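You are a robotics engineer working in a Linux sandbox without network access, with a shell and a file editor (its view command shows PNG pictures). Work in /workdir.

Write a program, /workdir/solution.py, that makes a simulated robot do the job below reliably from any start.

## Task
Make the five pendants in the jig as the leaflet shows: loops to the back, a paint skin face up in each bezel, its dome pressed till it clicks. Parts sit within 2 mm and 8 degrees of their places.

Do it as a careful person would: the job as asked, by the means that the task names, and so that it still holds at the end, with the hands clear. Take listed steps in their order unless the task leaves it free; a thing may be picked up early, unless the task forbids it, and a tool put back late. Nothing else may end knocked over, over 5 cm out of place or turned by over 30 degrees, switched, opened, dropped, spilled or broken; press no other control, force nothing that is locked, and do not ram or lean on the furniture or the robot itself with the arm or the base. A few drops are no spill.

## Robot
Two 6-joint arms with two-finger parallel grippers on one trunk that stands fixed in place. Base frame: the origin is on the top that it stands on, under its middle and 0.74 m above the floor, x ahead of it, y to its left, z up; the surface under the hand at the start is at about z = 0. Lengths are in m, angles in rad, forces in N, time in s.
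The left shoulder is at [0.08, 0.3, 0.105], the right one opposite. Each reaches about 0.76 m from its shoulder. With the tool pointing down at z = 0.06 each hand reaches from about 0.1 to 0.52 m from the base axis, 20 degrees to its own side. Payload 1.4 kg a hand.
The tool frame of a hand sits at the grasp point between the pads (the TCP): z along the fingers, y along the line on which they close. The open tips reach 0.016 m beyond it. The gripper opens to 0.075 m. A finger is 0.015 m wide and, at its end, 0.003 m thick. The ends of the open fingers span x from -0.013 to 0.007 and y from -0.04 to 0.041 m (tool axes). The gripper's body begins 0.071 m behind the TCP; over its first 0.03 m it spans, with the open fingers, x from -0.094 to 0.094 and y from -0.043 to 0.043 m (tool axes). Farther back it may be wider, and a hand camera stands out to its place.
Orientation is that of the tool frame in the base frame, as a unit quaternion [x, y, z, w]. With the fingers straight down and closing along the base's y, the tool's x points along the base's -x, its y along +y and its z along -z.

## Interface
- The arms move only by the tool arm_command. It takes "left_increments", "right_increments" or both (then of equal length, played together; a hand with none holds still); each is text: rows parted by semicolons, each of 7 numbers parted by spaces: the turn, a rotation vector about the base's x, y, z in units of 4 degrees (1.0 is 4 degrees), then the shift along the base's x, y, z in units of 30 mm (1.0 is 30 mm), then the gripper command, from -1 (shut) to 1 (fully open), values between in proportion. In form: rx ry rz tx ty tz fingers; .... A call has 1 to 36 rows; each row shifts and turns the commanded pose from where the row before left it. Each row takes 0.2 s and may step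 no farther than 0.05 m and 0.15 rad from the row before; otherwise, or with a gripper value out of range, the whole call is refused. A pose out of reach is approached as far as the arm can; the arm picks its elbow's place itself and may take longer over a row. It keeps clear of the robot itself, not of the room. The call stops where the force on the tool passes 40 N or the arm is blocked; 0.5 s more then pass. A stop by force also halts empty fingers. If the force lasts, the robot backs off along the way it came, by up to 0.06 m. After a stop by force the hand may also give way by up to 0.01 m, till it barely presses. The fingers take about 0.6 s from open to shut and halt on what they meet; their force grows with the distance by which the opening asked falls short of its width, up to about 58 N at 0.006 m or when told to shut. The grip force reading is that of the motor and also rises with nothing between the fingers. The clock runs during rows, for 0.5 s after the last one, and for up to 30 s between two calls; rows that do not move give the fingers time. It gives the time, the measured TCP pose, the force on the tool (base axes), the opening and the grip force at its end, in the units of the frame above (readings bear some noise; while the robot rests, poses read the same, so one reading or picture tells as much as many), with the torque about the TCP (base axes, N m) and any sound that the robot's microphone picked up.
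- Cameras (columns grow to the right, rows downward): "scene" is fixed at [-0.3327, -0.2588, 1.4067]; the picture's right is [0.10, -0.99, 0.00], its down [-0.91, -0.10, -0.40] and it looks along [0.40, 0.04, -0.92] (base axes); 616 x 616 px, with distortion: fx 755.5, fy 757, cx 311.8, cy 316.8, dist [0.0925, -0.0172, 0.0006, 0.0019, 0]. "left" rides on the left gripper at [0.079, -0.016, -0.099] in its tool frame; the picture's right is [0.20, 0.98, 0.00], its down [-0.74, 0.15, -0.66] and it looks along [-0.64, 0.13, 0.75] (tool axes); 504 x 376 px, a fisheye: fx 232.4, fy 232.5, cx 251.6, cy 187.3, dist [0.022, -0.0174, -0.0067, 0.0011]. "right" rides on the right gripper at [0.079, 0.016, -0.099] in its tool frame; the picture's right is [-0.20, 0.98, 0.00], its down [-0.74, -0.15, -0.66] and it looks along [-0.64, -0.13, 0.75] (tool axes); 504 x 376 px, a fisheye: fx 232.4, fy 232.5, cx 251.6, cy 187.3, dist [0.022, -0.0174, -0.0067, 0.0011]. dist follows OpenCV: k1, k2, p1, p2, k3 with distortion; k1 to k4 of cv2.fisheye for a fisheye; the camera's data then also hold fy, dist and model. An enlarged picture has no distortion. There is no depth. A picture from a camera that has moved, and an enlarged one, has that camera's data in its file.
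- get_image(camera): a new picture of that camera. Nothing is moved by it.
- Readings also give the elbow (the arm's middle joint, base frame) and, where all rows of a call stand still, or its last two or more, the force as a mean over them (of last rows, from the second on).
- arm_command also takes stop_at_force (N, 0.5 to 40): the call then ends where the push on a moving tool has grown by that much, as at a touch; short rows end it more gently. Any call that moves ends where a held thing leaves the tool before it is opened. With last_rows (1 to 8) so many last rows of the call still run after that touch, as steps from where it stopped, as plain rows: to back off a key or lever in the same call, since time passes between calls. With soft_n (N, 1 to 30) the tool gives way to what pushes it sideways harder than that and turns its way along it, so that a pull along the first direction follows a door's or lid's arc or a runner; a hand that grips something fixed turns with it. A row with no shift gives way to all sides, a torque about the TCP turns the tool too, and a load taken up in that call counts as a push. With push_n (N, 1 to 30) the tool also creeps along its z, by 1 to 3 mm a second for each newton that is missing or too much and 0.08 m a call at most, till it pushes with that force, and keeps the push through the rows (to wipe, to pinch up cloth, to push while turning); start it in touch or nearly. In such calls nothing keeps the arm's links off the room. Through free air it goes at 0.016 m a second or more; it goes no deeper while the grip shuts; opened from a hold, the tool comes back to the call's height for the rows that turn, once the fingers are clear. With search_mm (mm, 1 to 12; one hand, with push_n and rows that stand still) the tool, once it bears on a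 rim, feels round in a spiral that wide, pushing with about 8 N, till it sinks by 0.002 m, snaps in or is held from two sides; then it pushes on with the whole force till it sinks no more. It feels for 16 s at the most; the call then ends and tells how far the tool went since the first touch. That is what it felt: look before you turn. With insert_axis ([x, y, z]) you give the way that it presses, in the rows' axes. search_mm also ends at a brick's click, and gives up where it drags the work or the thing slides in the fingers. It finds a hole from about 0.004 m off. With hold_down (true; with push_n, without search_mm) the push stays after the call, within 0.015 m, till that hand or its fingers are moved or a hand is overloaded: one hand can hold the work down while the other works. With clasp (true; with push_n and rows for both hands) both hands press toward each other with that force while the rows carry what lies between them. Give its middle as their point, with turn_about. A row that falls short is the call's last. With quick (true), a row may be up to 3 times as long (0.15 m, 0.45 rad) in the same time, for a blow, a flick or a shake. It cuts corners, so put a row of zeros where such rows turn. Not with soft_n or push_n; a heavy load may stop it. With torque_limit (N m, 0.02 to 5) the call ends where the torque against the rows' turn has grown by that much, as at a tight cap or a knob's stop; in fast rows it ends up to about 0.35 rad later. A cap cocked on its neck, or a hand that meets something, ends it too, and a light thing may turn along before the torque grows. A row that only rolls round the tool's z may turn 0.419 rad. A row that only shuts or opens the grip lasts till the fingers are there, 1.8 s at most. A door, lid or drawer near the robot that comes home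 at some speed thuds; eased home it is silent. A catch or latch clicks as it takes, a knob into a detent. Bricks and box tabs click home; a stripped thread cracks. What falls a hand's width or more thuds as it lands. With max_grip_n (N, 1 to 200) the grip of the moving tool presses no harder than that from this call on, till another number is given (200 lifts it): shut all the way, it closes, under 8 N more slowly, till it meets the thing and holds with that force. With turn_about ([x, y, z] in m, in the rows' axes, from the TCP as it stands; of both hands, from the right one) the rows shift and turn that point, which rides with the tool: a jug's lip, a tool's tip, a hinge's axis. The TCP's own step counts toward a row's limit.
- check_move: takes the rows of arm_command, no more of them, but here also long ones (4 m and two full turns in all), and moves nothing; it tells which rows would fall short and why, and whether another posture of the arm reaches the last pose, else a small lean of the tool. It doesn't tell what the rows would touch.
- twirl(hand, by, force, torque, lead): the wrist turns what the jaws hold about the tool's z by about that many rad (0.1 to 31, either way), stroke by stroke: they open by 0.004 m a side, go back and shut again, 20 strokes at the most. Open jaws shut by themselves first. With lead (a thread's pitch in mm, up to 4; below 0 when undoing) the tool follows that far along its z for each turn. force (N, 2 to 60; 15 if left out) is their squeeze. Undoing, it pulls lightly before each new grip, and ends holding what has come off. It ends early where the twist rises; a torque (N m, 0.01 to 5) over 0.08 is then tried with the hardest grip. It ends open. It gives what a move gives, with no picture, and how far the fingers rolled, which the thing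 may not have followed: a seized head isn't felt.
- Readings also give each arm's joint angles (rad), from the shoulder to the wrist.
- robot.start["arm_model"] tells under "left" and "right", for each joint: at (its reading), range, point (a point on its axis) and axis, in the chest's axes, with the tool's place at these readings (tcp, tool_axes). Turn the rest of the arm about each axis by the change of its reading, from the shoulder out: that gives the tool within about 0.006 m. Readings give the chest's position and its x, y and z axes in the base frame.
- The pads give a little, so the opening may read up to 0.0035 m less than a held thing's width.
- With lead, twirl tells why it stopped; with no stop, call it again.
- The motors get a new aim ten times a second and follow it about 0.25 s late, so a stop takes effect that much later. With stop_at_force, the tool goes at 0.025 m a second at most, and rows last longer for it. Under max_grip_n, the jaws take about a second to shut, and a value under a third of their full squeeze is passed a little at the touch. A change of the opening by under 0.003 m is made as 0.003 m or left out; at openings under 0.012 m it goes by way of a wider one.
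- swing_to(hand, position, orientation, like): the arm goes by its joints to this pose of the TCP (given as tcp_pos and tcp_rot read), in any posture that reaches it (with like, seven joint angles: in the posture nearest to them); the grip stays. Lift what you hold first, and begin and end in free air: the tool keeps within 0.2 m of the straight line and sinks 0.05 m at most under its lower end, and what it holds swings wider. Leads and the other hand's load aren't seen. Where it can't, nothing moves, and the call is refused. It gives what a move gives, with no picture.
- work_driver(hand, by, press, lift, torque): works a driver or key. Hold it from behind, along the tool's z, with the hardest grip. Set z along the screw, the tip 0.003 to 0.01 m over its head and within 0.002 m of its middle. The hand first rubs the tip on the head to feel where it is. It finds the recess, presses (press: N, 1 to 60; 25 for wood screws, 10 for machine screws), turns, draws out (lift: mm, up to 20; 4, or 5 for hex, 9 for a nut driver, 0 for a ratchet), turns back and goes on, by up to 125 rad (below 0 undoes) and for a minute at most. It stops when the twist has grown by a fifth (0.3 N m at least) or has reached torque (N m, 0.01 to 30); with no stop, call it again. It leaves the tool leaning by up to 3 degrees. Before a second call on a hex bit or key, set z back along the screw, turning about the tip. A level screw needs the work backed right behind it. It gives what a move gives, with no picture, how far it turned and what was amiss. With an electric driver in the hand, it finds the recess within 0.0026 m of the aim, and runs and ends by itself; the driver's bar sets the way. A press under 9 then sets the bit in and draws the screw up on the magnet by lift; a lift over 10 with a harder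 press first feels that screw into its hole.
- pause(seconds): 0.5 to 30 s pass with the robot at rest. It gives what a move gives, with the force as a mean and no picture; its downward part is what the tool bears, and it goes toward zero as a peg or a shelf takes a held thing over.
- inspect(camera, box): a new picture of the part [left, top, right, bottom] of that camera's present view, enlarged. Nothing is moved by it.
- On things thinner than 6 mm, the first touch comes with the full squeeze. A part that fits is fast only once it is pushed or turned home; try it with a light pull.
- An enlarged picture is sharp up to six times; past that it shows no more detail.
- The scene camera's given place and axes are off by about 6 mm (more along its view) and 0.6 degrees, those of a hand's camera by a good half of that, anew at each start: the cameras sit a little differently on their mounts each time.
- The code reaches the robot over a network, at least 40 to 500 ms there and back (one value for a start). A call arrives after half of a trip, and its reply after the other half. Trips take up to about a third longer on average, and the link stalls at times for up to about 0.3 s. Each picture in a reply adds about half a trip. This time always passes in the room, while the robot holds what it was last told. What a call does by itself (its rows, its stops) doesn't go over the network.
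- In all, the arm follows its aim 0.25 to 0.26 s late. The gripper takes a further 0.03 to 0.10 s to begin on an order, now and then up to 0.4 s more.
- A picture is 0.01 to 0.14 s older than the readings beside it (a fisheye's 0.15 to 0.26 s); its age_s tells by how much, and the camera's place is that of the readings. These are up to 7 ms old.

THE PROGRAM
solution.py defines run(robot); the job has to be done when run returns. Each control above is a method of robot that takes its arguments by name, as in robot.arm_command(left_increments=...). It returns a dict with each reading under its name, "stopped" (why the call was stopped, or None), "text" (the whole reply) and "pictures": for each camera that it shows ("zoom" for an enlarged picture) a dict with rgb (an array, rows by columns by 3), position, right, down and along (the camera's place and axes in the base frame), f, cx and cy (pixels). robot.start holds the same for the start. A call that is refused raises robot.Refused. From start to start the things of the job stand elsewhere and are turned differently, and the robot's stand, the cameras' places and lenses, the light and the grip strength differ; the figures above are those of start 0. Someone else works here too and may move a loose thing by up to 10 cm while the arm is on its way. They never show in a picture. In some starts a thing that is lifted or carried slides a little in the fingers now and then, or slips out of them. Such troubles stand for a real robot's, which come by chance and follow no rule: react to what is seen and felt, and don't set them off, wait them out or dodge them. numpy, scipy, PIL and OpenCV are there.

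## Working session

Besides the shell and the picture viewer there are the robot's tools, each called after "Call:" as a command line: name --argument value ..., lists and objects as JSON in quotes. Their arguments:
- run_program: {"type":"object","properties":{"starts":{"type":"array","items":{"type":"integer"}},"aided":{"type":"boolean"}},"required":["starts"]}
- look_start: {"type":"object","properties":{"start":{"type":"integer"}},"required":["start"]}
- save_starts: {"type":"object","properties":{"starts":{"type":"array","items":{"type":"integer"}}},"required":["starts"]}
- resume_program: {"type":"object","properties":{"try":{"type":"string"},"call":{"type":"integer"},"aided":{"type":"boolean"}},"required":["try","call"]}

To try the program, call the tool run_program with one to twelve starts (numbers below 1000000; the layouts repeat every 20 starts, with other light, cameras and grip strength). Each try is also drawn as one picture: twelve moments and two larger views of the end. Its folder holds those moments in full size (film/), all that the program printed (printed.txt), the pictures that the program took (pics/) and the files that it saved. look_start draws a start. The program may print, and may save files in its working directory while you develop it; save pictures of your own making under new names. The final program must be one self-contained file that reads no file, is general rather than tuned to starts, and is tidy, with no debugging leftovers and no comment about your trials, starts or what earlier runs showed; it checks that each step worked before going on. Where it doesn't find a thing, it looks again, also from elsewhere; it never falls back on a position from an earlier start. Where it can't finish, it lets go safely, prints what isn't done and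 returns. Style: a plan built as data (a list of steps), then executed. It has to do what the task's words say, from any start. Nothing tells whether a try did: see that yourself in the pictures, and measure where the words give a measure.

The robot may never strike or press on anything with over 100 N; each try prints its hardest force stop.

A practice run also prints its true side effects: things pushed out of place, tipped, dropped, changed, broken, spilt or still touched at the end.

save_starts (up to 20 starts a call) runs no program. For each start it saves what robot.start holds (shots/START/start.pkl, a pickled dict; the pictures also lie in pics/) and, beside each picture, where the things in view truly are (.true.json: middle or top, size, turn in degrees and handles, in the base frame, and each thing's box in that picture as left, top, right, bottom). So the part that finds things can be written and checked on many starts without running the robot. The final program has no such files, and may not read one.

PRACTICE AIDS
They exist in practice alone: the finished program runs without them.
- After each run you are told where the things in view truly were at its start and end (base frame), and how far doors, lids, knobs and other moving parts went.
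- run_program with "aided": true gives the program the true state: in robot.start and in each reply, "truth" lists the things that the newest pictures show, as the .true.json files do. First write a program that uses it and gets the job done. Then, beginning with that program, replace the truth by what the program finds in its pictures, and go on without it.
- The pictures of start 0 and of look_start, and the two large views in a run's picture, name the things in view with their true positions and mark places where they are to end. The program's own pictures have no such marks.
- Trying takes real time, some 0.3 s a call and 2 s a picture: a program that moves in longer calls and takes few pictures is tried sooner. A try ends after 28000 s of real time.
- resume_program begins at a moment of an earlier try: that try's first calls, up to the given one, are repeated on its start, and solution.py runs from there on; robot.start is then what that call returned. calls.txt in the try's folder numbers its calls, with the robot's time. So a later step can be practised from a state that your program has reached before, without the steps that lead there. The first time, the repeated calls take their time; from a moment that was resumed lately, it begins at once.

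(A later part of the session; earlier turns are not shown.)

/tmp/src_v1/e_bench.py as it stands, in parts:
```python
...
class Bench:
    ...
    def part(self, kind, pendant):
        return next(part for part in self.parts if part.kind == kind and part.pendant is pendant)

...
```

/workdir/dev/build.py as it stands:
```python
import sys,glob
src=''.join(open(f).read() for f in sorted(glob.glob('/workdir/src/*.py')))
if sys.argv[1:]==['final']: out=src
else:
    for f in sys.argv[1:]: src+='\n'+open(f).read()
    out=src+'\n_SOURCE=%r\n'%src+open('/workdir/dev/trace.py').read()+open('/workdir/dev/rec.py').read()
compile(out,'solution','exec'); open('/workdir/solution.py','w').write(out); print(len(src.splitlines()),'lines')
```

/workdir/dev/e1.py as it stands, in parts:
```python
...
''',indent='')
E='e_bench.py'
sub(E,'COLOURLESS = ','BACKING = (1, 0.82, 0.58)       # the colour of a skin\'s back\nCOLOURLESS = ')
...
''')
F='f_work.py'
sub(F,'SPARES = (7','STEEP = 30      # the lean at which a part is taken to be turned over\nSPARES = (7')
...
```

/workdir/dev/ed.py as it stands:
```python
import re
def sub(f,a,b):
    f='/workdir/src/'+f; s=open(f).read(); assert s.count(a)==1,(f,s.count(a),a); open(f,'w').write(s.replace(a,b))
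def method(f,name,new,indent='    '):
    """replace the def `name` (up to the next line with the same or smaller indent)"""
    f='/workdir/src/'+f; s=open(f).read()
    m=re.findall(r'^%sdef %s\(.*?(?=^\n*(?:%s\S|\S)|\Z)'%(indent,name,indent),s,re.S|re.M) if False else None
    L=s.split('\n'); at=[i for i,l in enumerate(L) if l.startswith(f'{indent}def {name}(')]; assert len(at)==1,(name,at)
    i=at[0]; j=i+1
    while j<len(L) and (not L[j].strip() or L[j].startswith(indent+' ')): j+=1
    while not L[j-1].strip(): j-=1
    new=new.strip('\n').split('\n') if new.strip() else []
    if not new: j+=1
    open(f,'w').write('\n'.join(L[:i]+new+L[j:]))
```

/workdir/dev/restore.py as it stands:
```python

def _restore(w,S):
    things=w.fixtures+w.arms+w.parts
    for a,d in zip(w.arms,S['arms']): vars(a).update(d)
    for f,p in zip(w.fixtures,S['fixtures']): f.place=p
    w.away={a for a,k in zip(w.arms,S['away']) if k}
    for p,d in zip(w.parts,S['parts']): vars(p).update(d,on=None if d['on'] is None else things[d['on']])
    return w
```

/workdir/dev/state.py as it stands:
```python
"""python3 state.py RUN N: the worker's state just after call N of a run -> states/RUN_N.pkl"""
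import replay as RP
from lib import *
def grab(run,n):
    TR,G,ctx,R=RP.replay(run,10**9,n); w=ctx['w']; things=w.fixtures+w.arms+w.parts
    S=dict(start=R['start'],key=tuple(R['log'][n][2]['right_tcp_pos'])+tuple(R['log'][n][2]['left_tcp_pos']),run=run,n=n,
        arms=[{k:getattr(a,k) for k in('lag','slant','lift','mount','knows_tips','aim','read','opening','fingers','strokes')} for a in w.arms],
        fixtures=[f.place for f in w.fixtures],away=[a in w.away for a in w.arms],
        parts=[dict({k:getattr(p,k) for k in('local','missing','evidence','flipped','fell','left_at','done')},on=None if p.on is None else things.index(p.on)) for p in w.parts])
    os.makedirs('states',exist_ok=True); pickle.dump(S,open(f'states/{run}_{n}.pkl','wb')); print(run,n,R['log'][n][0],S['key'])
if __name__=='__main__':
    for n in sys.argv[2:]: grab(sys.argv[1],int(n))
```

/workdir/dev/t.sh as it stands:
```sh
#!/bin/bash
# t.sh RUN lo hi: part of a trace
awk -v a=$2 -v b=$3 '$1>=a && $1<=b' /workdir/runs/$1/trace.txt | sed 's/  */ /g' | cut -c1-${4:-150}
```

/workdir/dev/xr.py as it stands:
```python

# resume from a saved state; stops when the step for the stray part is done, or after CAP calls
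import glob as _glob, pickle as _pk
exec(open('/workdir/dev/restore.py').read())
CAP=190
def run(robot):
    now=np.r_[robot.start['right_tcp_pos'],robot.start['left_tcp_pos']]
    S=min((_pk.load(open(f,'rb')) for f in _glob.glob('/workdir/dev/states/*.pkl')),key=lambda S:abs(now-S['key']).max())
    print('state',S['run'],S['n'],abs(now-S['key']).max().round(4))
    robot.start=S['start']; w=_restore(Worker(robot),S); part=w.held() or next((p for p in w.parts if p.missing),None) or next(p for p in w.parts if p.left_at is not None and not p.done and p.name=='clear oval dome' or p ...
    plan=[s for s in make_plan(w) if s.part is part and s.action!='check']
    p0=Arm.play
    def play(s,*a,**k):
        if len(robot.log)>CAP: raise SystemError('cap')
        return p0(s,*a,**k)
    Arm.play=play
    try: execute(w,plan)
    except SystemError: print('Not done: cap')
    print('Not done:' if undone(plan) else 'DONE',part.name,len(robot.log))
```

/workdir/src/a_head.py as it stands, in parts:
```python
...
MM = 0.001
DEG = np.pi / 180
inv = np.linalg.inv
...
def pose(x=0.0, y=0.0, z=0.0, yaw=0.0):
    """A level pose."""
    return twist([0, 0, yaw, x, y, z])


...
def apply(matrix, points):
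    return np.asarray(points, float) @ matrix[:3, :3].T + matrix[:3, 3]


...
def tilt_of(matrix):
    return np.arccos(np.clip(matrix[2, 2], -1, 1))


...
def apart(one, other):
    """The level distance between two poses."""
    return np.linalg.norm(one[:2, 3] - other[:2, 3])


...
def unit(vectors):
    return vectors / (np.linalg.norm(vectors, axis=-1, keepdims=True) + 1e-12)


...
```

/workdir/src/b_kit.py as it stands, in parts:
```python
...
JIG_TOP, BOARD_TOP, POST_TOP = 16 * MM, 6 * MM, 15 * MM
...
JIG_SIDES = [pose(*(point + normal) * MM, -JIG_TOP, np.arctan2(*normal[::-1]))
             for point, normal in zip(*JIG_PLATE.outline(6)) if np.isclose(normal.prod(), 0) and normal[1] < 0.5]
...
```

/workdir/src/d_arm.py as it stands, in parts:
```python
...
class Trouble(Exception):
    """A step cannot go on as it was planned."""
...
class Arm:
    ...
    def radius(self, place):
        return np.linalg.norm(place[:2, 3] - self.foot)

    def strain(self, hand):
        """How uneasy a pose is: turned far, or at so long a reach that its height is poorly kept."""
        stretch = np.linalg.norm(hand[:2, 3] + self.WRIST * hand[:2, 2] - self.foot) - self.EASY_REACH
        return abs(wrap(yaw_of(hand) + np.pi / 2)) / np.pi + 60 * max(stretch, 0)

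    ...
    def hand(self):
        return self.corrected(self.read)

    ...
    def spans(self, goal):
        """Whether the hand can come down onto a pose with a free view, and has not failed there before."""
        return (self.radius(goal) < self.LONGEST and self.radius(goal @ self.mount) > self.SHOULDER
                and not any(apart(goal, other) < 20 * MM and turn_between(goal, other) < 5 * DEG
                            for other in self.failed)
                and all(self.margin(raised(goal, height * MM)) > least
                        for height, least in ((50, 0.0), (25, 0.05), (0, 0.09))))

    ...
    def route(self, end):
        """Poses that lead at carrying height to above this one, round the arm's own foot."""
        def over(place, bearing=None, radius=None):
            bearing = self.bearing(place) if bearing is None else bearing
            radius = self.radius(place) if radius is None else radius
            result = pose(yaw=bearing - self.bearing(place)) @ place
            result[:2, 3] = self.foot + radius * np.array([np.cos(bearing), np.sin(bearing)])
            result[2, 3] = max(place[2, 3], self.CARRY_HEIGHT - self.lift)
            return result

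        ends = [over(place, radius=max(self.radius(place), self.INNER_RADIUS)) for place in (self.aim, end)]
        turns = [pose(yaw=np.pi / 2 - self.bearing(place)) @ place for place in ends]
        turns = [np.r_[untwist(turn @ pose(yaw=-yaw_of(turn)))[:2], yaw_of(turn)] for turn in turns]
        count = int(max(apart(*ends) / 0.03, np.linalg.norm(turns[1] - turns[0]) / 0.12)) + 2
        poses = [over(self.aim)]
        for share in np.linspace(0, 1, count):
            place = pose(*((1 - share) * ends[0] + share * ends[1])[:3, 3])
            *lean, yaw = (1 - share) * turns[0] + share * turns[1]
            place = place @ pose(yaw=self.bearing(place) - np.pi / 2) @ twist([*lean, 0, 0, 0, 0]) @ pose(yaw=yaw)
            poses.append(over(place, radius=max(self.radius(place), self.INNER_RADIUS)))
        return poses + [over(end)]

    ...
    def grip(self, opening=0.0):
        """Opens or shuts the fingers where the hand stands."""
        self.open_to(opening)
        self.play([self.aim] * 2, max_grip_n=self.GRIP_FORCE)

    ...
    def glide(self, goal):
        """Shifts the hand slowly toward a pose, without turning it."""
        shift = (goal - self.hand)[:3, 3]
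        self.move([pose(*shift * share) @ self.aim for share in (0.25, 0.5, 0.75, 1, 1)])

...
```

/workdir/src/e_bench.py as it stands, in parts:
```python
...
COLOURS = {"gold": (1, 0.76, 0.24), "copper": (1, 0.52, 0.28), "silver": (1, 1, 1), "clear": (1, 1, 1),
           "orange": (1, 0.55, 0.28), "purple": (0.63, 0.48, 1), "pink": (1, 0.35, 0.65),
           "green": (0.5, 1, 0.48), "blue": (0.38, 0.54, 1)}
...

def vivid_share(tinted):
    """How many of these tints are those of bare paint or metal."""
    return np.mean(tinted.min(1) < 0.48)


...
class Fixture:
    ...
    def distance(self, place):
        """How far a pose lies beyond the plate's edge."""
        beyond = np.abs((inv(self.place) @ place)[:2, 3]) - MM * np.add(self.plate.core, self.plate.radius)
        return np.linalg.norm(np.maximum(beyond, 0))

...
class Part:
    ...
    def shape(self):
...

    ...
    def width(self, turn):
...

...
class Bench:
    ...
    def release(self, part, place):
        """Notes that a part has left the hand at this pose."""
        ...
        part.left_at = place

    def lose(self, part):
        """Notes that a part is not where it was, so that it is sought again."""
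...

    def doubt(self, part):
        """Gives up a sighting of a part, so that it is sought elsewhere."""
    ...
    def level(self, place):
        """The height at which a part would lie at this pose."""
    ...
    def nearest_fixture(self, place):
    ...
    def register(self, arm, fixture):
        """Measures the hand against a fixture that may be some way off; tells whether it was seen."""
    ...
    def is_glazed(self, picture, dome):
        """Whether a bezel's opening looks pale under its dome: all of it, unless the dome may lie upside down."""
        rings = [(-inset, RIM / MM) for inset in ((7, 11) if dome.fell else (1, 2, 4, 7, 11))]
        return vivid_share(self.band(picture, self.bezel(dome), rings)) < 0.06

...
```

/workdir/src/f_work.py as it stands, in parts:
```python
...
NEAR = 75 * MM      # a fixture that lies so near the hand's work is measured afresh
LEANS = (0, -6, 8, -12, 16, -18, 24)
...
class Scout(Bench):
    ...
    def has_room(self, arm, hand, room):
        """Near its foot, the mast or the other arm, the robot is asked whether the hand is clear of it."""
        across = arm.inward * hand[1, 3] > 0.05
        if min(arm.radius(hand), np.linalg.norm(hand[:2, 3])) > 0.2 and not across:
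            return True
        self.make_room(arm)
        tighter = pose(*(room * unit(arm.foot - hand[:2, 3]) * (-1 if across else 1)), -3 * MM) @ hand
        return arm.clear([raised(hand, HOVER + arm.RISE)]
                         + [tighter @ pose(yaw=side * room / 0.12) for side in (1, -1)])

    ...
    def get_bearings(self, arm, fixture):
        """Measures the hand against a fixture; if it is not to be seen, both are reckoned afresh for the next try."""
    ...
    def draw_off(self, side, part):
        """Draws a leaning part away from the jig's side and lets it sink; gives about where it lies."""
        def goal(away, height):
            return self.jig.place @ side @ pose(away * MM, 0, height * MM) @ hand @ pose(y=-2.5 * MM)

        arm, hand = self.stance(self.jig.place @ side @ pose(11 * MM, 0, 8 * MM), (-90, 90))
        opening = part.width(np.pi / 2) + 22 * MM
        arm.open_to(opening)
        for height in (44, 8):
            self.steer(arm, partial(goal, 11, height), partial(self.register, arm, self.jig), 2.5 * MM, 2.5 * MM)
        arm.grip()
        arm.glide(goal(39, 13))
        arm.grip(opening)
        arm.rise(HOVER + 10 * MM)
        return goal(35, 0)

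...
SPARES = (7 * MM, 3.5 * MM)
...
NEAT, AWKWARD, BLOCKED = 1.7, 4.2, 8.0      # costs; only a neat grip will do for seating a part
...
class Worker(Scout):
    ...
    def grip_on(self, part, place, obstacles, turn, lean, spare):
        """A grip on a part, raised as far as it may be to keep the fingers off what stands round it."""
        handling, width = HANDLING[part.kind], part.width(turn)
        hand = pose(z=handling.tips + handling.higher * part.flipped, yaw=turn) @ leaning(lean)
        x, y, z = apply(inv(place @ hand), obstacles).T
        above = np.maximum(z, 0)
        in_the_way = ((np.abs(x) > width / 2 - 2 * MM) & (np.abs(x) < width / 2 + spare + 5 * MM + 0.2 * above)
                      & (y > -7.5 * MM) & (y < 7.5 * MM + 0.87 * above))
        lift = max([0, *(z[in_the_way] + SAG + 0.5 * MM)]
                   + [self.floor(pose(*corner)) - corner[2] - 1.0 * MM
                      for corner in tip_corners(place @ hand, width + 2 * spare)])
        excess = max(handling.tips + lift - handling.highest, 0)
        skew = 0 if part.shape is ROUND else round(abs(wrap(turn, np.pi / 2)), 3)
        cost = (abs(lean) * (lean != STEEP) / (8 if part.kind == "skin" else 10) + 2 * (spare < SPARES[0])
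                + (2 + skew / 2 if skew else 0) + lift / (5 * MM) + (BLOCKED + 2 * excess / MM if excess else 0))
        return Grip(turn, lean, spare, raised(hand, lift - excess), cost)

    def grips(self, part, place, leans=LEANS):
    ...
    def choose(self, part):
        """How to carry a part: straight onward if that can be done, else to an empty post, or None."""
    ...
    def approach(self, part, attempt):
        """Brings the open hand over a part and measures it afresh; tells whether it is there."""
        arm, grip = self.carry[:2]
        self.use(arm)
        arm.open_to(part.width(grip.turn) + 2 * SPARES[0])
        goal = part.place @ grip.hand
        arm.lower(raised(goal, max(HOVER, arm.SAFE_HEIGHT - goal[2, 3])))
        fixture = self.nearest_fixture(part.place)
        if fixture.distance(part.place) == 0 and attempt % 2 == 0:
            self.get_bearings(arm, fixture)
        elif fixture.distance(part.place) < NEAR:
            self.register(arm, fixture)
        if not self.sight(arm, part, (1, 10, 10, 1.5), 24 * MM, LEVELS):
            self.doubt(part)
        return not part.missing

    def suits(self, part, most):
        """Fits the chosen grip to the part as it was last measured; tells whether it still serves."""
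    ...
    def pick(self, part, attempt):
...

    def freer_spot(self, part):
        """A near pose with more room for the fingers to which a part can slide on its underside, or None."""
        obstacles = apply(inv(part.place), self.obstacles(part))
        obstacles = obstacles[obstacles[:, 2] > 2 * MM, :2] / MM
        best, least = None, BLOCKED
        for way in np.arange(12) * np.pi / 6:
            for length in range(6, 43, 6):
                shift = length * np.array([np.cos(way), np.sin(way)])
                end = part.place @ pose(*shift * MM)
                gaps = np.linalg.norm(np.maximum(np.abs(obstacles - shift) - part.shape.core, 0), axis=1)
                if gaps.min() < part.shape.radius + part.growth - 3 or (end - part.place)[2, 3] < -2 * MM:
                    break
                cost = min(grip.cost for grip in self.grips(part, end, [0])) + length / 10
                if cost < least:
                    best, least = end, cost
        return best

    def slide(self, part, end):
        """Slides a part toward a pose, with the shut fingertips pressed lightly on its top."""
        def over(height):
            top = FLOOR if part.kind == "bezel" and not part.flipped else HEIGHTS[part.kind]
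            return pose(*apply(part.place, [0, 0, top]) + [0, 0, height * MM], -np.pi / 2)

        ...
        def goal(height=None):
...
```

```bash
cd /workdir/dev; export OMP_NUM_THREADS=1; cat > e.py <<'E'
from ed import *
# 1 per-paint limit
sub('e_bench.py','''def vivid_share(tinted):
    """How many of these tints are those of bare paint or metal."""
    return np.mean(tinted.min(1) < 0.48)
''','''def vivid_share(tinted, paint="clear"):
    """How many of these tints are those of bare paint or metal; a deep paint stays deeper under glass, too."""
    return np.mean(tinted.min(1) < min(0.48, min(COLOURS[paint]) + 0.04))
''')
sub('e_bench.py','rings)) < 0.06','rings), dome.pendant.paint) < 0.06')
# 2 swept volume
sub('f_work.py','''& (y > -7.5 * MM) & (y < 7.5 * MM + 0.87 * above))''','''& (y > -7.5 * MM - max(np.tan(lean * DEG), 0) * above) & (y < 7.5 * MM + 0.87 * above))''')
# 3 draw off
sub('f_work.py','''        opening = part.width(np.pi / 2) + 22 * MM
''','''        opening = part.width(np.pi / 2) + (32 if part.kind == "bezel" else 22) * MM
''')
sub('f_work.py','''        arm.glide(goal(39, 13))
''','''        arm.glide(goal(16, 16))
        arm.glide(goal(39, 16))
''')
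# 4 slide
method('f_work.py','freer_spot','''    def freer_spot(self, part):
        """A near pose with more room for the fingers to which a part can slide on its underside, or None."""
        def cost(place):
            return min(grip.cost for grip in self.grips(part, place, [0]))

        obstacles = apply(inv(part.place), self.obstacles(part))
        obstacles = obstacles[obstacles[:, 2] > 2 * MM, :2] / MM
        best, least = None, min(cost(part.place) + 3, BLOCKED)
        for way in np.arange(12) * np.pi / 6:
            costs = [BLOCKED]
            for length in range(6, 49, 6):
                shift = length * np.array([np.cos(way), np.sin(way)])
                end = part.place @ pose(*shift * MM)
                gaps = np.linalg.norm(np.maximum(np.abs(obstacles - shift) - part.shape.core, 0), axis=1)
                if gaps.min() < part.shape.radius + part.growth - 3 or (end - part.place)[2, 3] < -2 * MM:
                    break
                costs.append(cost(end))
                total = costs[-1] + min(costs[-2], BLOCKED) / 4 + length / 12     # it may stop short
                if total < least:
                    best, least = end, total
        return best
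''')
method('f_work.py','fetch','''    def works_free(self, part):
        """Draws a part off the jig's side or slides it to where the fingers have room; tells whether it could."""
        if tilt_of(part.place) > 20 * DEG and 0 < self.jig.distance(part.place) < 20 * MM:
            side = min(JIG_SIDES, key=lambda side: apart(self.jig.place @ side, part.place))
            self.release(part, self.draw_off(side, part))
            self.lose(part)
            return True
        end = None if self.level(part.place) == POST_TOP else self.freer_spot(part)
        if end is not None:
            self.slide(part, end)
        return end is not None

    def fetch(self, part, attempt):
        """Finds a part and picks it up in a grip that suits where it goes next, or else works it free."""
        search, costs = self.search(part), [NEAT, AWKWARD, BLOCKED, np.inf]
        bearable = (BLOCKED, NEAT, np.inf)[attempt % 3]
        while costs:
            if part.missing:
                next(search)
            self.carry, flipped = self.choose(part), part.flipped
            if self.carry is None:
                if self.level(part.place) == POST_TOP:
                    break
                self.doubt(part)
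            elif self.carry.grip.cost > bearable and costs[0] > min(bearable, AWKWARD) and self.works_free(part):
                return
            elif self.approach(part, attempt) and self.suits(part, costs.pop(0)) and part.flipped == flipped:
                part.fell = part.fell and part.kind == "dome"       # only its click tells how a dome lies
                return self.pick(part, attempt)
        raise Trouble(f"no grip suits the {part.name}")
''')
# 5 both fixtures
sub('f_work.py','''        fixture = self.nearest_fixture(part.place)
        if fixture.distance(part.place) == 0 and attempt % 2 == 0:
            self.get_bearings(arm, fixture)
        elif fixture.distance(part.place) < NEAR:
            self.register(arm, fixture)
''','''        fixture = self.nearest_fixture(part.place)
        if self.level(part.place) != POST_TOP:      # it may lie between two of them
            for other in self.fixtures:
                if other is not fixture and other.distance(part.place) < NEAR / 2:
                    self.register(arm, other)
        if fixture.distance(part.place) == 0 and attempt % 2 == 0:
            self.get_bearings(arm, fixture)
        elif fixture.distance(part.place) < NEAR:
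            self.register(arm, fixture)
''')
# 6 room for a leaning hand
sub('d_arm.py','''    def strain(self, hand):''','''    def least_radius(self, hand):
        """How near its foot the hand may pass; one that leans toward the foot needs more room."""
        return self.INNER_RADIUS + 0.5 * self.WRIST * max(hand[:2, 2] @ unit(self.foot - hand[:2, 3]), 0)

    def strain(self, hand):''')
sub('d_arm.py','''radius=max(self.radius(place), self.INNER_RADIUS)) for place''','''radius=max(self.radius(place), self.least_radius(place))) for place''')
sub('d_arm.py','''radius=max(self.radius(place), self.INNER_RADIUS)))''','''radius=max(self.radius(place), self.least_radius(place))))''')
sub('f_work.py','''        if min(arm.radius(hand), np.linalg.norm(hand[:2, 3])) > 0.2 and not across:''','''        if arm.radius(hand) > arm.least_radius(hand) + 15 * MM and np.linalg.norm(hand[:2, 3]) > 0.2 and not across:''')
E
python3 e.py; python3 lint.py | grep -v "'x'\|'y'"
```

```text
unused top []
shadow fit {'normal'}
unused local edges ['eye']
shadow pixel_size {'point'}
undefined set()
triple blanks 0
```

```bash
cd /workdir/dev; export OMP_NUM_THREADS=1; cat > e.py <<'E'
from ed import *
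sub('f_work.py','''            return min(grip.cost for grip in self.grips(part, place, [0]))

''','''            return min((grip.cost for grip in self.grips(part, place, [0]) if grip.turn in turns), default=np.inf)

        turns = {grip.turn for grip in self.grips(part, part.place, LEANS[:5])
                 if grip.spare == SPARES[0] and any(arm.spans(part.place @ grip.hand) for arm in self.arms)}
''')
sub('f_work.py','min(cost(part.place) + 3, BLOCKED)','min(cost(part.place), BLOCKED + 2)')
E
python3 e.py; cat > st.sh <<'E'
export OMP_NUM_THREADS=1
python3 state.py "$@" 2>&1 | tail -1
E
sed -n 1,60p replay.py | cut -c1-200; ls states; grep -n "DROPPED" ../runs/057_start0/trace.txt ../runs/057_start4/trace.txt | cut -c1-120
```

```text
"""python3 replay.py RUN [from to] [new]: replays a run; prints a trace; TR holds fits."""
import lib
from lib import *
exec(open('/workdir/dev/trace.py').read())
class End(BaseException): pass
class Replay:
    class Refused(Exception): pass
    def __init__(s,R,last=10**9): s.start=R['start']; s.log=R['log'][:last+1]; s.i=0
    def __getattr__(s,n):
        def call(**k):
            if s.i>=len(s.log): raise End('log ended')
            m,kk,r=s.log[s.i]
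            if m!=n: raise End(f'diverged at {s.i}: {n} vs {m}')
            s.i+=1
            if isinstance(r,str): raise s.Refused(r)
            return dict(r,pictures={c:dict(p,rgb=cv2.imdecode(p['rgb'],1)) for c,p in r['pictures'].items()})
        return call
def replay(run,lo=0,hi=10**9,new=False,hook=None):
    R=raw(run); rob=Replay(R,hi)
    import types; mod=types.ModuleType('sol'); sys.modules['sol']=mod; G=mod.__dict__
    exec(compile(''.join(open(f).read() for f in sorted(glob.glob('/workdir/src/*.py'))+['/workdir/dev/xr.py']*('_restore' in R['source'])) if new else R['source'],'sol','exec'),G)
    def say(*a):
        if lo<=rob.i-1<=hi: print(rob.i-1,*a)
    G['print']=lambda *a,**k: say('PRINT',*a)
    TR,ctx=_instrument(G,lambda:rob.i-1,say)
    if hook: hook(G,rob)
    try: G['run'](rob)
    except End as e: print('END',e)
    return TR,G,ctx,R
if __name__=='__main__':
    a=sys.argv[1:]; new='new' in a; a=[x for x in a if x!='new']
    replay(a[0],*map(int,a[1:3]),new=new)
045_start70_95.pkl
045_start72_438.pkl
045_start73_52.pkl
045_start74_134.pkl
045_start74_558.pkl
045_start76_1116.pkl
045_start76_47.pkl
052_start82_323.pkl
053_start117_727.pkl
055_start177_543.pkl
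../runs/057_start0/trace.txt:36:35 PRINT To seat the silver round bezel: DROPPED 5 mm off.
../runs/057_start0/trace.txt:208:169 PRINT To seat the gold round bezel: DROPPED 2 mm off.
../runs/057_start0/trace.txt:304:242 PRINT To seat the gold square bezel: DROPPED 8 mm off.
../runs/057_start0/trace.txt:428:370 PRINT To seat the copper oval bezel: DROPPED 9 mm off.
../runs/057_start0/trace.txt:700:624 PRINT To seat the pink round skin: DROPPED 5 mm off.
../runs/057_start0/trace.txt:849:744 PRINT To seat the purple square skin: DROPPED 5 mm off.
../runs/057_start0/trace.txt:1312:1240 PRINT To seat the clear square dome: DROPPED 8 mm off.
../runs/057_start4/trace.txt:36:31 PRINT To seat the silver round bezel: DROPPED 4 mm off.
../runs/057_start4/trace.txt:302:245 PRINT To seat the gold square bezel: DROPPED 11 mm off.
../runs/057_start4/trace.txt:814:771 PRINT To seat the clear square dome: DROPPED 9 mm off.
```

```bash
cd /workdir/dev; (bash st.sh 057_start0 35; bash st.sh 057_start0 370) > /tmp/s1.txt 2>&1 &
cd /workdir/dev; (bash st.sh 057_start4 245;  bash st.sh 057_start6 351) > /tmp/s2.txt 2>&1 &
cd /workdir; sleep 25; cat /tmp/s1.txt; python3 dev/build.py dev/xr.py
```

```text
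KeyError: 'right_tcp_pos'
2203 lines
```

Call:
resume_program --try "057_start0" --call 36

```text
start 0: the program ran to its end; ended at 446 s after 191 calls; force stops 0; side effects: none; picture: runs/058_start0/film.png
truly, at the start (base frame, m): round bezel middle [0.184, -0.075, 0.02], turned -101.0 degrees; round paint skin middle [0.204, -0.432, 0.016], turned -93.0 degrees; oval bezel middle [0.253, 0.122, 0.02], turned -115.0 degrees; oval paint skin middle [0.296, 0.034, 0.016], turned -114.0 degrees; round bezel middle [0.254, -0.1, 0.02], turned -105.0 degrees; round paint skin middle [0.319, 0.1, 0.016], turned -109.0 degrees; square bezel middle [0.207, -0.009, 0.02], turned -102.0 degrees; square paint skin middle [0.213, -0.501, 0.016], turned -78.0 degrees; square bezel middle [0.229, 0.056, 0.02], turned -121.0 degrees; square paint skin middle [0.273, -0.032, 0.016], turned -99.0 degrees; round glass dome middle [0.139, -0.51, 0.021], turned -91.0 degrees; oval glass dome middle [0.222, -0.571, 0.021], turned -87.0 degrees; round glass dome middle [0.157, -0.649, 0.021], turned -83.0 degrees; square glass dome middle [0.131, -0.441, 0.021], turned -79.0 degrees; square glass dome middle [0.148, -0.58, 0.021], turned -75.0 degrees; leaflet middle [0.506, -0.311, 0.133], turned -98.0 degrees
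truly, at the end (base frame, m): round bezel middle [0.168, -0.154, 0.005], turned -114.0 degrees; round paint skin middle [0.204, -0.432, 0.016], turned -93.0 degrees; oval bezel middle [0.253, 0.122, 0.02], turned -115.0 degrees; oval paint skin middle [0.296, 0.034, 0.016], turned -114.0 degrees; round bezel middle [0.255, -0.155, 0.005], turned -105.0 degrees; round paint skin middle [0.319, 0.1, 0.016], turned -109.0 degrees; square bezel middle [0.207, -0.009, 0.02], turned -102.0 degrees; square paint skin middle [0.213, -0.501, 0.016], turned -78.0 degrees; square bezel middle [0.229, 0.056, 0.02], turned -121.0 degrees; square paint skin middle [0.273, -0.032, 0.016], turned -99.0 degrees; round glass dome middle [0.139, -0.51, 0.021], turned -91.0 degrees; oval glass dome middle [0.222, -0.571, 0.021], turned -87.0 degrees; round glass dome middle [0.157, -0.649, 0.021], turned -83.0 degrees; square glass dome middle [0.131, -0.441, 0.021], turned -79.0 degrees; square glass dome middle [0.148, -0.58, 0.021], turned -75.0 degrees; bezel board middle [0.249, 0.013, 0.008], turned -109.0 degrees
state 045_start73 52 0.0332
To seat the gold round bezel: the gold round bezel has slipped out of the hand.
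To seat the gold round bezel: the gold round bezel has slipped out of the hand.
To seat the gold round bezel: the gold round bezel has slipped out of the hand.
To seat the gold round bezel: the gold round bezel has slipped out of the hand.
To seat the gold round bezel: the gold round bezel has slipped out of the hand.
To seat the gold round bezel: the gold round bezel has slipped out of the hand.
To seat the gold round bezel: the gold round bezel has slipped out of the hand.
Not done: cap
Not done: gold round bezel 191
```

```bash
cd /workdir/dev; pkill -f state.py; sleep 1; pkill -f state.py; sed -i "s/^    robot.start=S\['start'\]/    assert abs(now-S['key']).max()<0.003\n&/" xr.py
(bash st.sh 057_start0 34; bash st.sh 057_start0 369) > /tmp/s1.txt 2>&1 &
cd /workdir/dev; (bash st.sh 057_start4 244;  bash st.sh 057_start6 350) > /tmp/s2.txt 2>&1 &
cd /workdir; python3 dev/build.py dev/xr.py; for i in $(seq 100); do [ -s /tmp/s2.txt ] && break; sleep 3; done; cat /tmp/s1.txt /tmp/s2.txt
```

```text
2204 lines
057_start0 34 arm_command (0.2562, -0.1816, 0.0718, 0.2798, 0.2986, 0.1342)
057_start0 369 arm_command (0.216, -0.1747, 0.0796, 0.2824, 0.2998, 0.1399)
057_start4 244 arm_command (0.2124, -0.1817, 0.0687, 0.2803, 0.2964, 0.1419)
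```

Call:
resume_program --try "057_start4" --call 245

```text
start 4: the program ran to its end; ended at 787 s after 95 calls; force stops 0; side effects: none; picture: runs/059_start4/film.png
truly, at the start (base frame, m): round bezel middle [0.173, -0.118, 0.02], turned -87.0 degrees; round paint skin middle [0.287, -0.5, 0.016], turned -126.0 degrees; oval bezel middle [0.193, 0.09, 0.02], turned -101.0 degrees; oval paint skin middle [0.256, 0.014, 0.016], turned -100.0 degrees; round bezel middle [0.247, -0.126, 0.02], turned -91.0 degrees; round paint skin middle [0.263, 0.084, 0.016], turned -95.0 degrees; square bezel middle [0.18, -0.049, 0.02], turned -88.0 degrees; square paint skin middle [0.257, -0.563, 0.016], turned -111.0 degrees; square bezel middle [0.186, 0.02, 0.02], turned -107.0 degrees; square paint skin middle [0.25, -0.056, 0.016], turned -85.0 degrees; round glass dome middle [0.19, -0.531, 0.021], turned -124.0 degrees; oval glass dome middle [0.227, -0.626, 0.021], turned -120.0 degrees; round glass dome middle [0.13, -0.658, 0.021], turned -116.0 degrees; square glass dome middle [0.22, -0.468, 0.021], turned -112.0 degrees; square glass dome middle [0.16, -0.595, 0.021], turned -108.0 degrees; leaflet middle [0.523, -0.254, 0.133], turned -85.0 degrees
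truly, at the end (base frame, m): round bezel middle [0.235, -0.216, 0.021], turned -90.0 degrees; round paint skin middle [0.287, -0.5, 0.016], turned -126.0 degrees; oval bezel middle [0.193, 0.094, 0.02], turned -101.0 degrees; oval paint skin middle [0.256, 0.018, 0.016], turned -100.0 degrees; round bezel middle [0.235, -0.344, 0.021], turned -91.0 degrees; round paint skin middle [0.263, 0.088, 0.016], turned -95.0 degrees; square bezel middle [0.297, -0.246, 0.021], turned -90.0 degrees; square paint skin middle [0.257, -0.563, 0.016], turned -111.0 degrees; square bezel middle [0.297, -0.314, 0.021], turned -90.0 degrees; square paint skin middle [0.249, -0.051, 0.016], turned -85.0 degrees; round glass dome middle [0.19, -0.531, 0.021], turned -124.0 degrees; oval glass dome middle [0.227, -0.626, 0.021], turned -120.0 degrees; round glass dome middle [0.13, -0.658, 0.021], turned -116.0 degrees; square glass dome middle [0.22, -0.468, 0.021], turned -112.0 degrees; square glass dome middle [0.16, -0.595, 0.021], turned -108.0 degrees; leaflet middle [0.523, -0.254, 0.133], turned -85.0 degrees
state 057_start4 244 0.0001
DONE gold square bezel 95
```

Call:
resume_program --try "057_start0" --call 370

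```text
start 0: the program ran to its end; ended at 907 s after 99 calls; force stops 0; side effects: none; picture: runs/060_start0/film.png
truly, at the start (base frame, m): round bezel middle [0.184, -0.075, 0.02], turned -101.0 degrees; round paint skin middle [0.204, -0.432, 0.016], turned -93.0 degrees; oval bezel middle [0.253, 0.122, 0.02], turned -115.0 degrees; oval paint skin middle [0.296, 0.034, 0.016], turned -114.0 degrees; round bezel middle [0.254, -0.1, 0.02], turned -105.0 degrees; round paint skin middle [0.319, 0.1, 0.016], turned -109.0 degrees; square bezel middle [0.207, -0.009, 0.02], turned -102.0 degrees; square paint skin middle [0.213, -0.501, 0.016], turned -78.0 degrees; square bezel middle [0.229, 0.056, 0.02], turned -121.0 degrees; square paint skin middle [0.273, -0.032, 0.016], turned -99.0 degrees; round glass dome middle [0.139, -0.51, 0.021], turned -91.0 degrees; oval glass dome middle [0.222, -0.571, 0.021], turned -87.0 degrees; round glass dome middle [0.157, -0.649, 0.021], turned -83.0 degrees; square glass dome middle [0.131, -0.441, 0.021], turned -79.0 degrees; square glass dome middle [0.148, -0.58, 0.021], turned -75.0 degrees; leaflet middle [0.506, -0.311, 0.133], turned -98.0 degrees
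truly, at the end (base frame, m): round bezel middle [0.235, -0.216, 0.021], turned -89.0 degrees; round paint skin middle [0.204, -0.432, 0.016], turned -93.0 degrees; oval bezel middle [0.235, -0.28, 0.021], turned -90.0 degrees; oval paint skin middle [0.293, 0.033, 0.016], turned -115.0 degrees; round bezel middle [0.235, -0.344, 0.021], turned -90.0 degrees; round paint skin middle [0.318, 0.099, 0.016], turned -110.0 degrees; square bezel middle [0.297, -0.246, 0.021], turned -91.0 degrees; square paint skin middle [0.213, -0.501, 0.016], turned -78.0 degrees; square bezel middle [0.297, -0.314, 0.021], turned -90.0 degrees; square paint skin middle [0.269, -0.032, 0.016], turned -100.0 degrees; round glass dome middle [0.139, -0.51, 0.021], turned -91.0 degrees; oval glass dome middle [0.222, -0.571, 0.021], turned -87.0 degrees; round glass dome middle [0.157, -0.649, 0.021], turned -83.0 degrees; square glass dome middle [0.131, -0.441, 0.021], turned -79.0 degrees; square glass dome middle [0.148, -0.58, 0.021], turned -75.0 degrees; dome board middle [0.181, -0.541, 0.008], turned -83.0 degrees
state 057_start0 369 0.0001
DONE copper oval bezel 99
```

```bash
cd /workdir/dev; cat /tmp/s2.txt; for r in 059_start4 060_start0; do echo $r; grep "choose\|==\|PRINT" ../runs/$r/trace.txt | grep -v approach | cut -c1-120; done; cp -r ../src ../keep/060
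```

```text
057_start4 244 arm_command (0.2124, -0.1817, 0.0687, 0.2803, 0.2964, 0.1419)
057_start6 350 arm_command (0.2054, -0.3776, 0.0674, 0.2838, 0.2981, 0.1347)
059_start4
-1 PRINT state 057_start4 244 0.0001
0 == look_over [ 210. -183.]
4 choose gold square bezel right turn 315 lean 0 spare 7.0 tips 7.0 cost 13.1 spin 0 POST
10 choose gold square bezel right turn 0 lean 0 spare 7.0 tips 7.0 cost 15.0 spin 0 POST
16 choose gold square bezel right turn 0 lean 0 spare 7.0 tips 7.0 cost 12.4 spin 0 POST
29 == look_over [ 208. -152.]
32 choose gold square bezel right turn 330 lean 0 spare 7.0 tips 5.0 cost 2.4 spin 0 POST
38 choose gold square bezel right turn 315 lean 0 spare 7.0 tips 4.5 cost 2.4 spin 0 POST
43 == pick gold square bezel 
56 == put gold square bezel 
68 choose gold square bezel right turn 0 lean 0 spare 7.0 tips 4.5 cost 0.0 spin 0 seat
72 == pick gold square bezel 
79 == put gold square bezel 
93 == is_seated right gold square bezel 
94 PRINT DONE gold square bezel 95
060_start0
-1 PRINT state 057_start0 369 0.0001
0 == look_over [ 214. -176.]
5 choose copper oval bezel right turn 135 lean 24 spare 7.0 tips 7.0 cost 29.9 spin 0 POST
11 choose copper oval bezel right turn 135 lean 24 spare 7.0 tips 7.0 cost 29.7 spin 0 POST
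16 choose copper oval bezel right turn 135 lean 24 spare 7.0 tips 7.0 cost 28.9 spin 0 POST
16 == slide copper oval bezel [ 236. -175.]
35 choose copper oval bezel right turn 45 lean 0 spare 7.0 tips 4.5 cost 2.4 spin 0 POST
41 choose copper oval bezel right turn 0 lean -6 spare 3.5 tips 7.0 cost 3.1 spin 0 POST
47 choose copper oval bezel right turn 30 lean 0 spare 7.0 tips 4.5 cost 2.3 spin 0 POST
52 == pick copper oval bezel 
61 == put copper oval bezel 
74 choose copper oval bezel right turn 0 lean 0 spare 7.0 tips 4.5 cost 0.0 spin 0 seat
78 == pick copper oval bezel 
85 == put copper oval bezel 
97 == is_seated right copper oval bezel 
98 PRINT DONE copper oval bezel 99
```

```bash
cd /workdir/dev; ./t.sh 055_start197 236 266 170 | grep -v "view_nest\|look_at_nest"; echo; ./t.sh 055_start130 250 292 130 | grep -v "view_nest\|look_at_nest"
```

```text
236 fit BOARD 1.00/189 x2 [ -0.7 1.5 0.2 | -5.90 1.05 -1.06] register
237 locate sq-skin True 0.99/115 x1 [ -0.3 0.2 -0.0 | -0.88 2.97 -0.22] sight tilt 0 z 14.8
237 == pick purple square skin 
238 lower l [328.8 161. 21.9] [ -0.2 0.0 0.1 | -1.31 -0.21 0.13] lag [ 2 13 5 -8 5 -3]
239 locate sq-skin True 1.00/115 x1 [ 0.0 -0.0 0.0 | 0.09 -0.50 -0.58] sight tilt 0 z 14.2
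239 within [ -0.2 0.0 0.0 | -1.40 0.20 0.78] True
240 lower l [328.3 160.8 14.8] [ -0.1 -0.0 0.2 | 0.17 -0.47 -0.65] lag [ 2 13 4 -8 6 -4]
241 locate sq-skin True 1.00/115 x1 [ 0.1 -0.1 -0.1 | -0.06 -0.05 -0.30] sight tilt 0 z 13.9
241 within [ -0.2 0.1 0.2 | 0.23 -0.47 -0.35] True
242 play {'max_grip_n': 15} w 32.6 F [-0.3, -0.9, 2.2] z 13.7 
244 locate sq-skin True 1.00/79 x1 [ 0.3 3.2 -0.0 | -0.06 -0.15 0.67] pick tilt 4 z 32.6
244 == put purple square skin 
247 play {} w 32.6 F [-0.2, -3.7, 1.1] z 45.6 left hand out of reach, approached as far as the arm can: row 12 (row 12: the arm would meet the other arm; short by 0.008 m
247 PRINT To seat the purple square skin: the left arm was halted: out of reach.
248 == put purple square skin 
250 play {} w 32.6 F [-0.8, 2.5, -0.3] z 51.8 left hand out of reach, approached as far as the arm can: row 13 (row 13: the arm would meet the other arm; short by 0.004 m
250 PRINT To seat the purple square skin: the left arm was halted: out of reach.
252 == put purple square skin 
254 lower l [ 298.9 -127.5 44.2] [ -1.7 4.6 0.3 | -21.87 -11.60 1.26] lag [ 3 -31 40 -4 -5 8]
255 fit sq-skin 1.00/79 [ -0.0 0.0 -0.0 | -0.04 -0.00 -0.01] follow
256 fit JIG_AND_PLATE 0.90/581 x2 [ 0.6 -1.9 -0.2 | -32.79 3.92 -1.73] register
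258 lower l [302.2 -93.8 30.2] [ -0.5 2.5 0.7 | -6.54 -3.32 12.86] lag [ 1 5 29 5 1 -2]
259 fit sq-skin 0.97/78 [ -0.0 0.0 -0.0 | 0.03 -0.03 -0.02] follow
259 within [ -0.8 2.8 0.6 | -5.96 -3.94 14.98] False
260 lower l [301.9 -94.2 30.1] [ -0.0 0.8 0.1 | -0.18 -1.29 4.63] lag [ 3 13 26 7 3 0]
261 fit sq-skin 1.00/78 [ -0.0 0.0 0.0 | 0.08 -0.04 -0.03] follow
261 within [ -0.0 1.0 0.1 | 0.06 -1.48 4.69] False
262 lower l [301.7 -94.5 30.1] [ -0.3 0.1 0.2 | -0.07 0.12 3.09] lag [ 1 15 27 5 0 -3]
263 fit sq-skin 1.00/77 [ -0.0 0.0 0.0 | 0.09 -0.03 -0.03] follow
263 within [ -0.1 0.2 0.1 | -0.06 0.70 2.98] False
263 PRINT To seat the purple square skin: the left hand does not settle where it should.
264 == set_aside purple square skin

250 -> True [ 0.0 -0.0 -0.0 | -0.00 0.00 0.00]
252 choose green oval skin right turn 0 lean 0 spare 7.0 tips 0.6 cost 0.0 spin 0 seat
252 == approach green oval skin 
254 lower r [244. 122.3 46. ] [ 0.1 -1.1 -0.1 | 0.82 0.06 -5.99] lag [ -2 -19 32 -24 5 -8]
255 fit BOARD 1.00/151 x2 [ -0.8 1.1 -0.1 | -1.48 -0.00 6.26] register
256 locate ov-skin True 0.97/108 x1 [ -0.1 -0.1 0.6 | -0.03 -1.22 0.52] sight tilt 0 z 15.5
257 == pick green oval skin 
258 lower r [243.5 123.2 22.6] [ -0.2 0.1 -0.1 | 0.51 1.27 0.86] lag [ 1 -18 30 -24 7 -6]
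259 locate ov-skin True 1.00/108 x1 [ -0.1 -0.1 -0.1 | -0.43 -0.12 -0.95] sight tilt 0 z 14.6
259 within [ -0.1 0.2 -0.0 | 0.94 1.39 1.81] True
260 lower r [243.5 123.7 15.2] [ 0.1 0.7 -0.0 | -1.68 -0.40 6.02] lag [ 0 -13 35 -26 8 -7]
261 locate ov-skin True 0.99/108 x1 [ 0.0 -0.1 0.1 | 0.07 -0.13 -0.12] sight tilt 0 z 14.5
261 within [ 0.1 0.7 -0.1 | -1.74 -0.27 6.14] False
262 lower r [243.3 123.7 15.1] [ 0.2 0.5 0.0 | -0.24 0.18 2.84] lag [ 0 -7 30 -23 6 -7]
263 locate ov-skin True 0.99/108 x1 [ 0.1 0.0 -0.0 | -0.06 -0.08 -0.22] sight tilt 0 z 14.2
263 within [ 0.1 0.5 0.0 | -0.18 0.27 3.06] False
264 lower r [243.3 123.7 14.8] [ 0.2 0.4 0.2 | -0.44 0.22 3.37] lag [ -1 -3 29 -23 5 -6]
265 locate ov-skin True 0.99/108 x1 [ -0.0 -0.0 0.1 | 0.11 -0.20 -0.12] sight tilt 0 z 14.1
265 within [ 0.2 0.5 0.1 | -0.55 0.42 3.48] False
265 PRINT To seat the green oval skin: the right hand does not settle where it should.
267 choose green oval skin right turn 90 lean -12 spare 7.0 tips 0.6 cost 1.5 spin 0 seat
267 == approach green oval skin 
269 lower r [243.1 123.7 46. ] [ -0.8 0.3 -0.3 | -1.50 -1.53 -4.21] lag [ -1 -14 7 -7 5 -6]
270 fit BOARD 0.98/124 x1 [ -0.3 -0.1 -0.3 | 2.30 -3.48 0.84] register
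271 locate ov-skin True 0.97/114 x1 [ 0.2 0.5 -0.4 | 1.79 1.43 0.80] sight tilt 0 z 14.9
272 == pick green oval skin 
273 lower r [240.5 119.7 22. ] [ 1.2 -0.1 0.3 | 0.14 4.45 10.06] lag [ -1 -5 13 -12 4 -5]
274 locate ov-skin True 0.98/114 x1 [ -0.2 0.1 0.0 | -0.32 -0.36 -1.33] sight tilt 0 z 13.6
274 within [ 1.1 -0.4 0.3 | 0.45 4.44 11.42] False
275 lower r [240.3 120.1 20.7] [ 0.8 -0.1 0.0 | 0.74 2.77 7.07] lag [ -1 1 18 -15 4 -4]
276 locate ov-skin True 0.98/115 x1 [ -0.1 -0.0 0.1 | -0.30 0.04 0.07] sight tilt 0 z 13.7
276 within [ 0.8 -0.1 -0.1 | 0.70 2.46 7.07] False
276 PRINT To seat the green oval skin: the right hand does not settle where it should.
279 choose green oval skin right turn 0 lean -6 spare 7.0 tips 0.6 cost 0.8 spin 0 seat
279 == approach green oval skin 
281 lower r [240.4 120.4 46. ] [ -0.5 -0.7 -0.1 | -1.22 -1.06 -1.72] lag [ 0 -25 35 -24 6 -2]
282 fit BOARD 1.00/159 x2 [ 0.1 0.6 0.3 | -3.04 4.01 -0.59] register
283 locate ov-skin True 0.97/109 x1 [ 0.3 -0.1 0.2 | -0.83 -0.62 1.70] sight tilt 0 z 15.4
284 == pick green oval skin 
285 lower r [244.2 123.3 22.4] [ -0.1 0.5 -0.1 | 0.12 -0.71 2.54] lag [ 0 -18 27 -19 7 -3]
286 locate ov-skin True 1.00/109 x1 [ 0.0 -0.0 -0.1 | -0.23 -0.38 -0.99] sight tilt 0 z 14.4
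286 within [ -0.1 0.6 0.0 | 0.35 -0.23 3.48] False
287 lower r [243.9 123.7 21.4] [ 0.0 0.6 -0.1 | -0.17 0.32 4.83] lag [ 0 -11 25 -18 8 -4]
288 locate ov-skin True 0.99/110 x1 [ 0.1 -0.0 0.2 | 0.02 -0.08 -0.10] sight tilt 0 z 14.3
288 within [ -0.1 0.6 -0.3 | -0.19 0.42 4.92] False
289 lower r [243.8 123.7 21.3] [ -0.0 0.7 -0.2 | -1.78 0.97 5.95] lag [ 0 -6 30 -21 9 -4]
290 locate ov-skin True 1.00/110 x1 [ -0.0 -0.1 -0.0 | -0.12 -0.09 -0.29] sight tilt 0 z 14.0
290 within [ 0.0 0.8 -0.2 | -1.66 1.08 6.23] False
290 PRINT To seat the green oval skin: the right hand does not settle where it should.
291 == visit copper oval bezel
```

Call:
resume_program --try "057_start6" --call 351

```text
start 6: the program ran to its end; ended at 1075 s after 176 calls; force stops 0; side effects: none; picture: runs/061_start6/film.png
truly, at the start (base frame, m): round bezel middle [0.138, -0.082, 0.02], turned -82.0 degrees; round paint skin middle [0.295, -0.461, 0.016], turned -120.0 degrees; oval bezel middle [0.139, 0.127, 0.02], turned -96.0 degrees; oval paint skin middle [0.209, 0.057, 0.016], turned -95.0 degrees; round bezel middle [0.212, -0.083, 0.02], turned -86.0 degrees; round paint skin middle [0.209, 0.127, 0.016], turned -90.0 degrees; square bezel middle [0.138, -0.012, 0.02], turned -83.0 degrees; square paint skin middle [0.271, -0.527, 0.016], turned -105.0 degrees; square bezel middle [0.139, 0.056, 0.02], turned -102.0 degrees; square paint skin middle [0.208, -0.013, 0.016], turned -80.0 degrees; round glass dome middle [0.202, -0.502, 0.021], turned -118.0 degrees; oval glass dome middle [0.248, -0.593, 0.021], turned -114.0 degrees; round glass dome middle [0.154, -0.634, 0.021], turned -110.0 degrees; square glass dome middle [0.225, -0.436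, 0.021], turned -106.0 degrees; square glass dome middle [0.178, -0.568, 0.021], turned -102.0 degrees; leaflet middle [0.501, -0.333, 0.133], turned -85.0 degrees
truly, at the end (base frame, m): round bezel middle [0.235, -0.216, 0.021], turned -90.0 degrees; round paint skin middle [0.231, -0.216, 0.019], turned -118.0 degrees; oval bezel middle [0.235, -0.28, 0.021], turned -90.0 degrees; oval paint skin middle [0.231, -0.28, 0.019], turned -90.0 degrees; round bezel middle [0.235, -0.344, 0.021], turned -90.0 degrees; round paint skin middle [0.231, -0.344, 0.019], turned -121.0 degrees; square bezel middle [0.297, -0.246, 0.021], turned -90.0 degrees; square paint skin middle [0.293, -0.246, 0.019], turned -90.0 degrees; square bezel middle [0.297, -0.314, 0.021], turned -90.0 degrees; square paint skin middle [0.293, -0.315, 0.019], turned 89.0 degrees; round glass dome middle [0.202, -0.503, 0.021], turned -118.0 degrees; oval glass dome middle [0.248, -0.594, 0.021], turned -114.0 degrees; round glass dome middle [0.154, -0.635, 0.021], turned -110.0 degrees; square glass dome middle [0.293, -0.314, 0.027], turned 0.0 degrees; square glass dome middle [0.178, -0.569, 0.021], turned -102.0 degrees; leaflet middle [0.501, -0.333, 0.133], turned -85.0 degrees
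state 057_start6 350 0.0003
To seat the clear square dome: the clear square dome is not where it was.
To press the clear square dome: the clear square dome did not click.
DONE clear square dome 176
```

```bash
cd /workdir; cp -r src keep/061; python3 dev/build.py
```

```text
2183 lines
```

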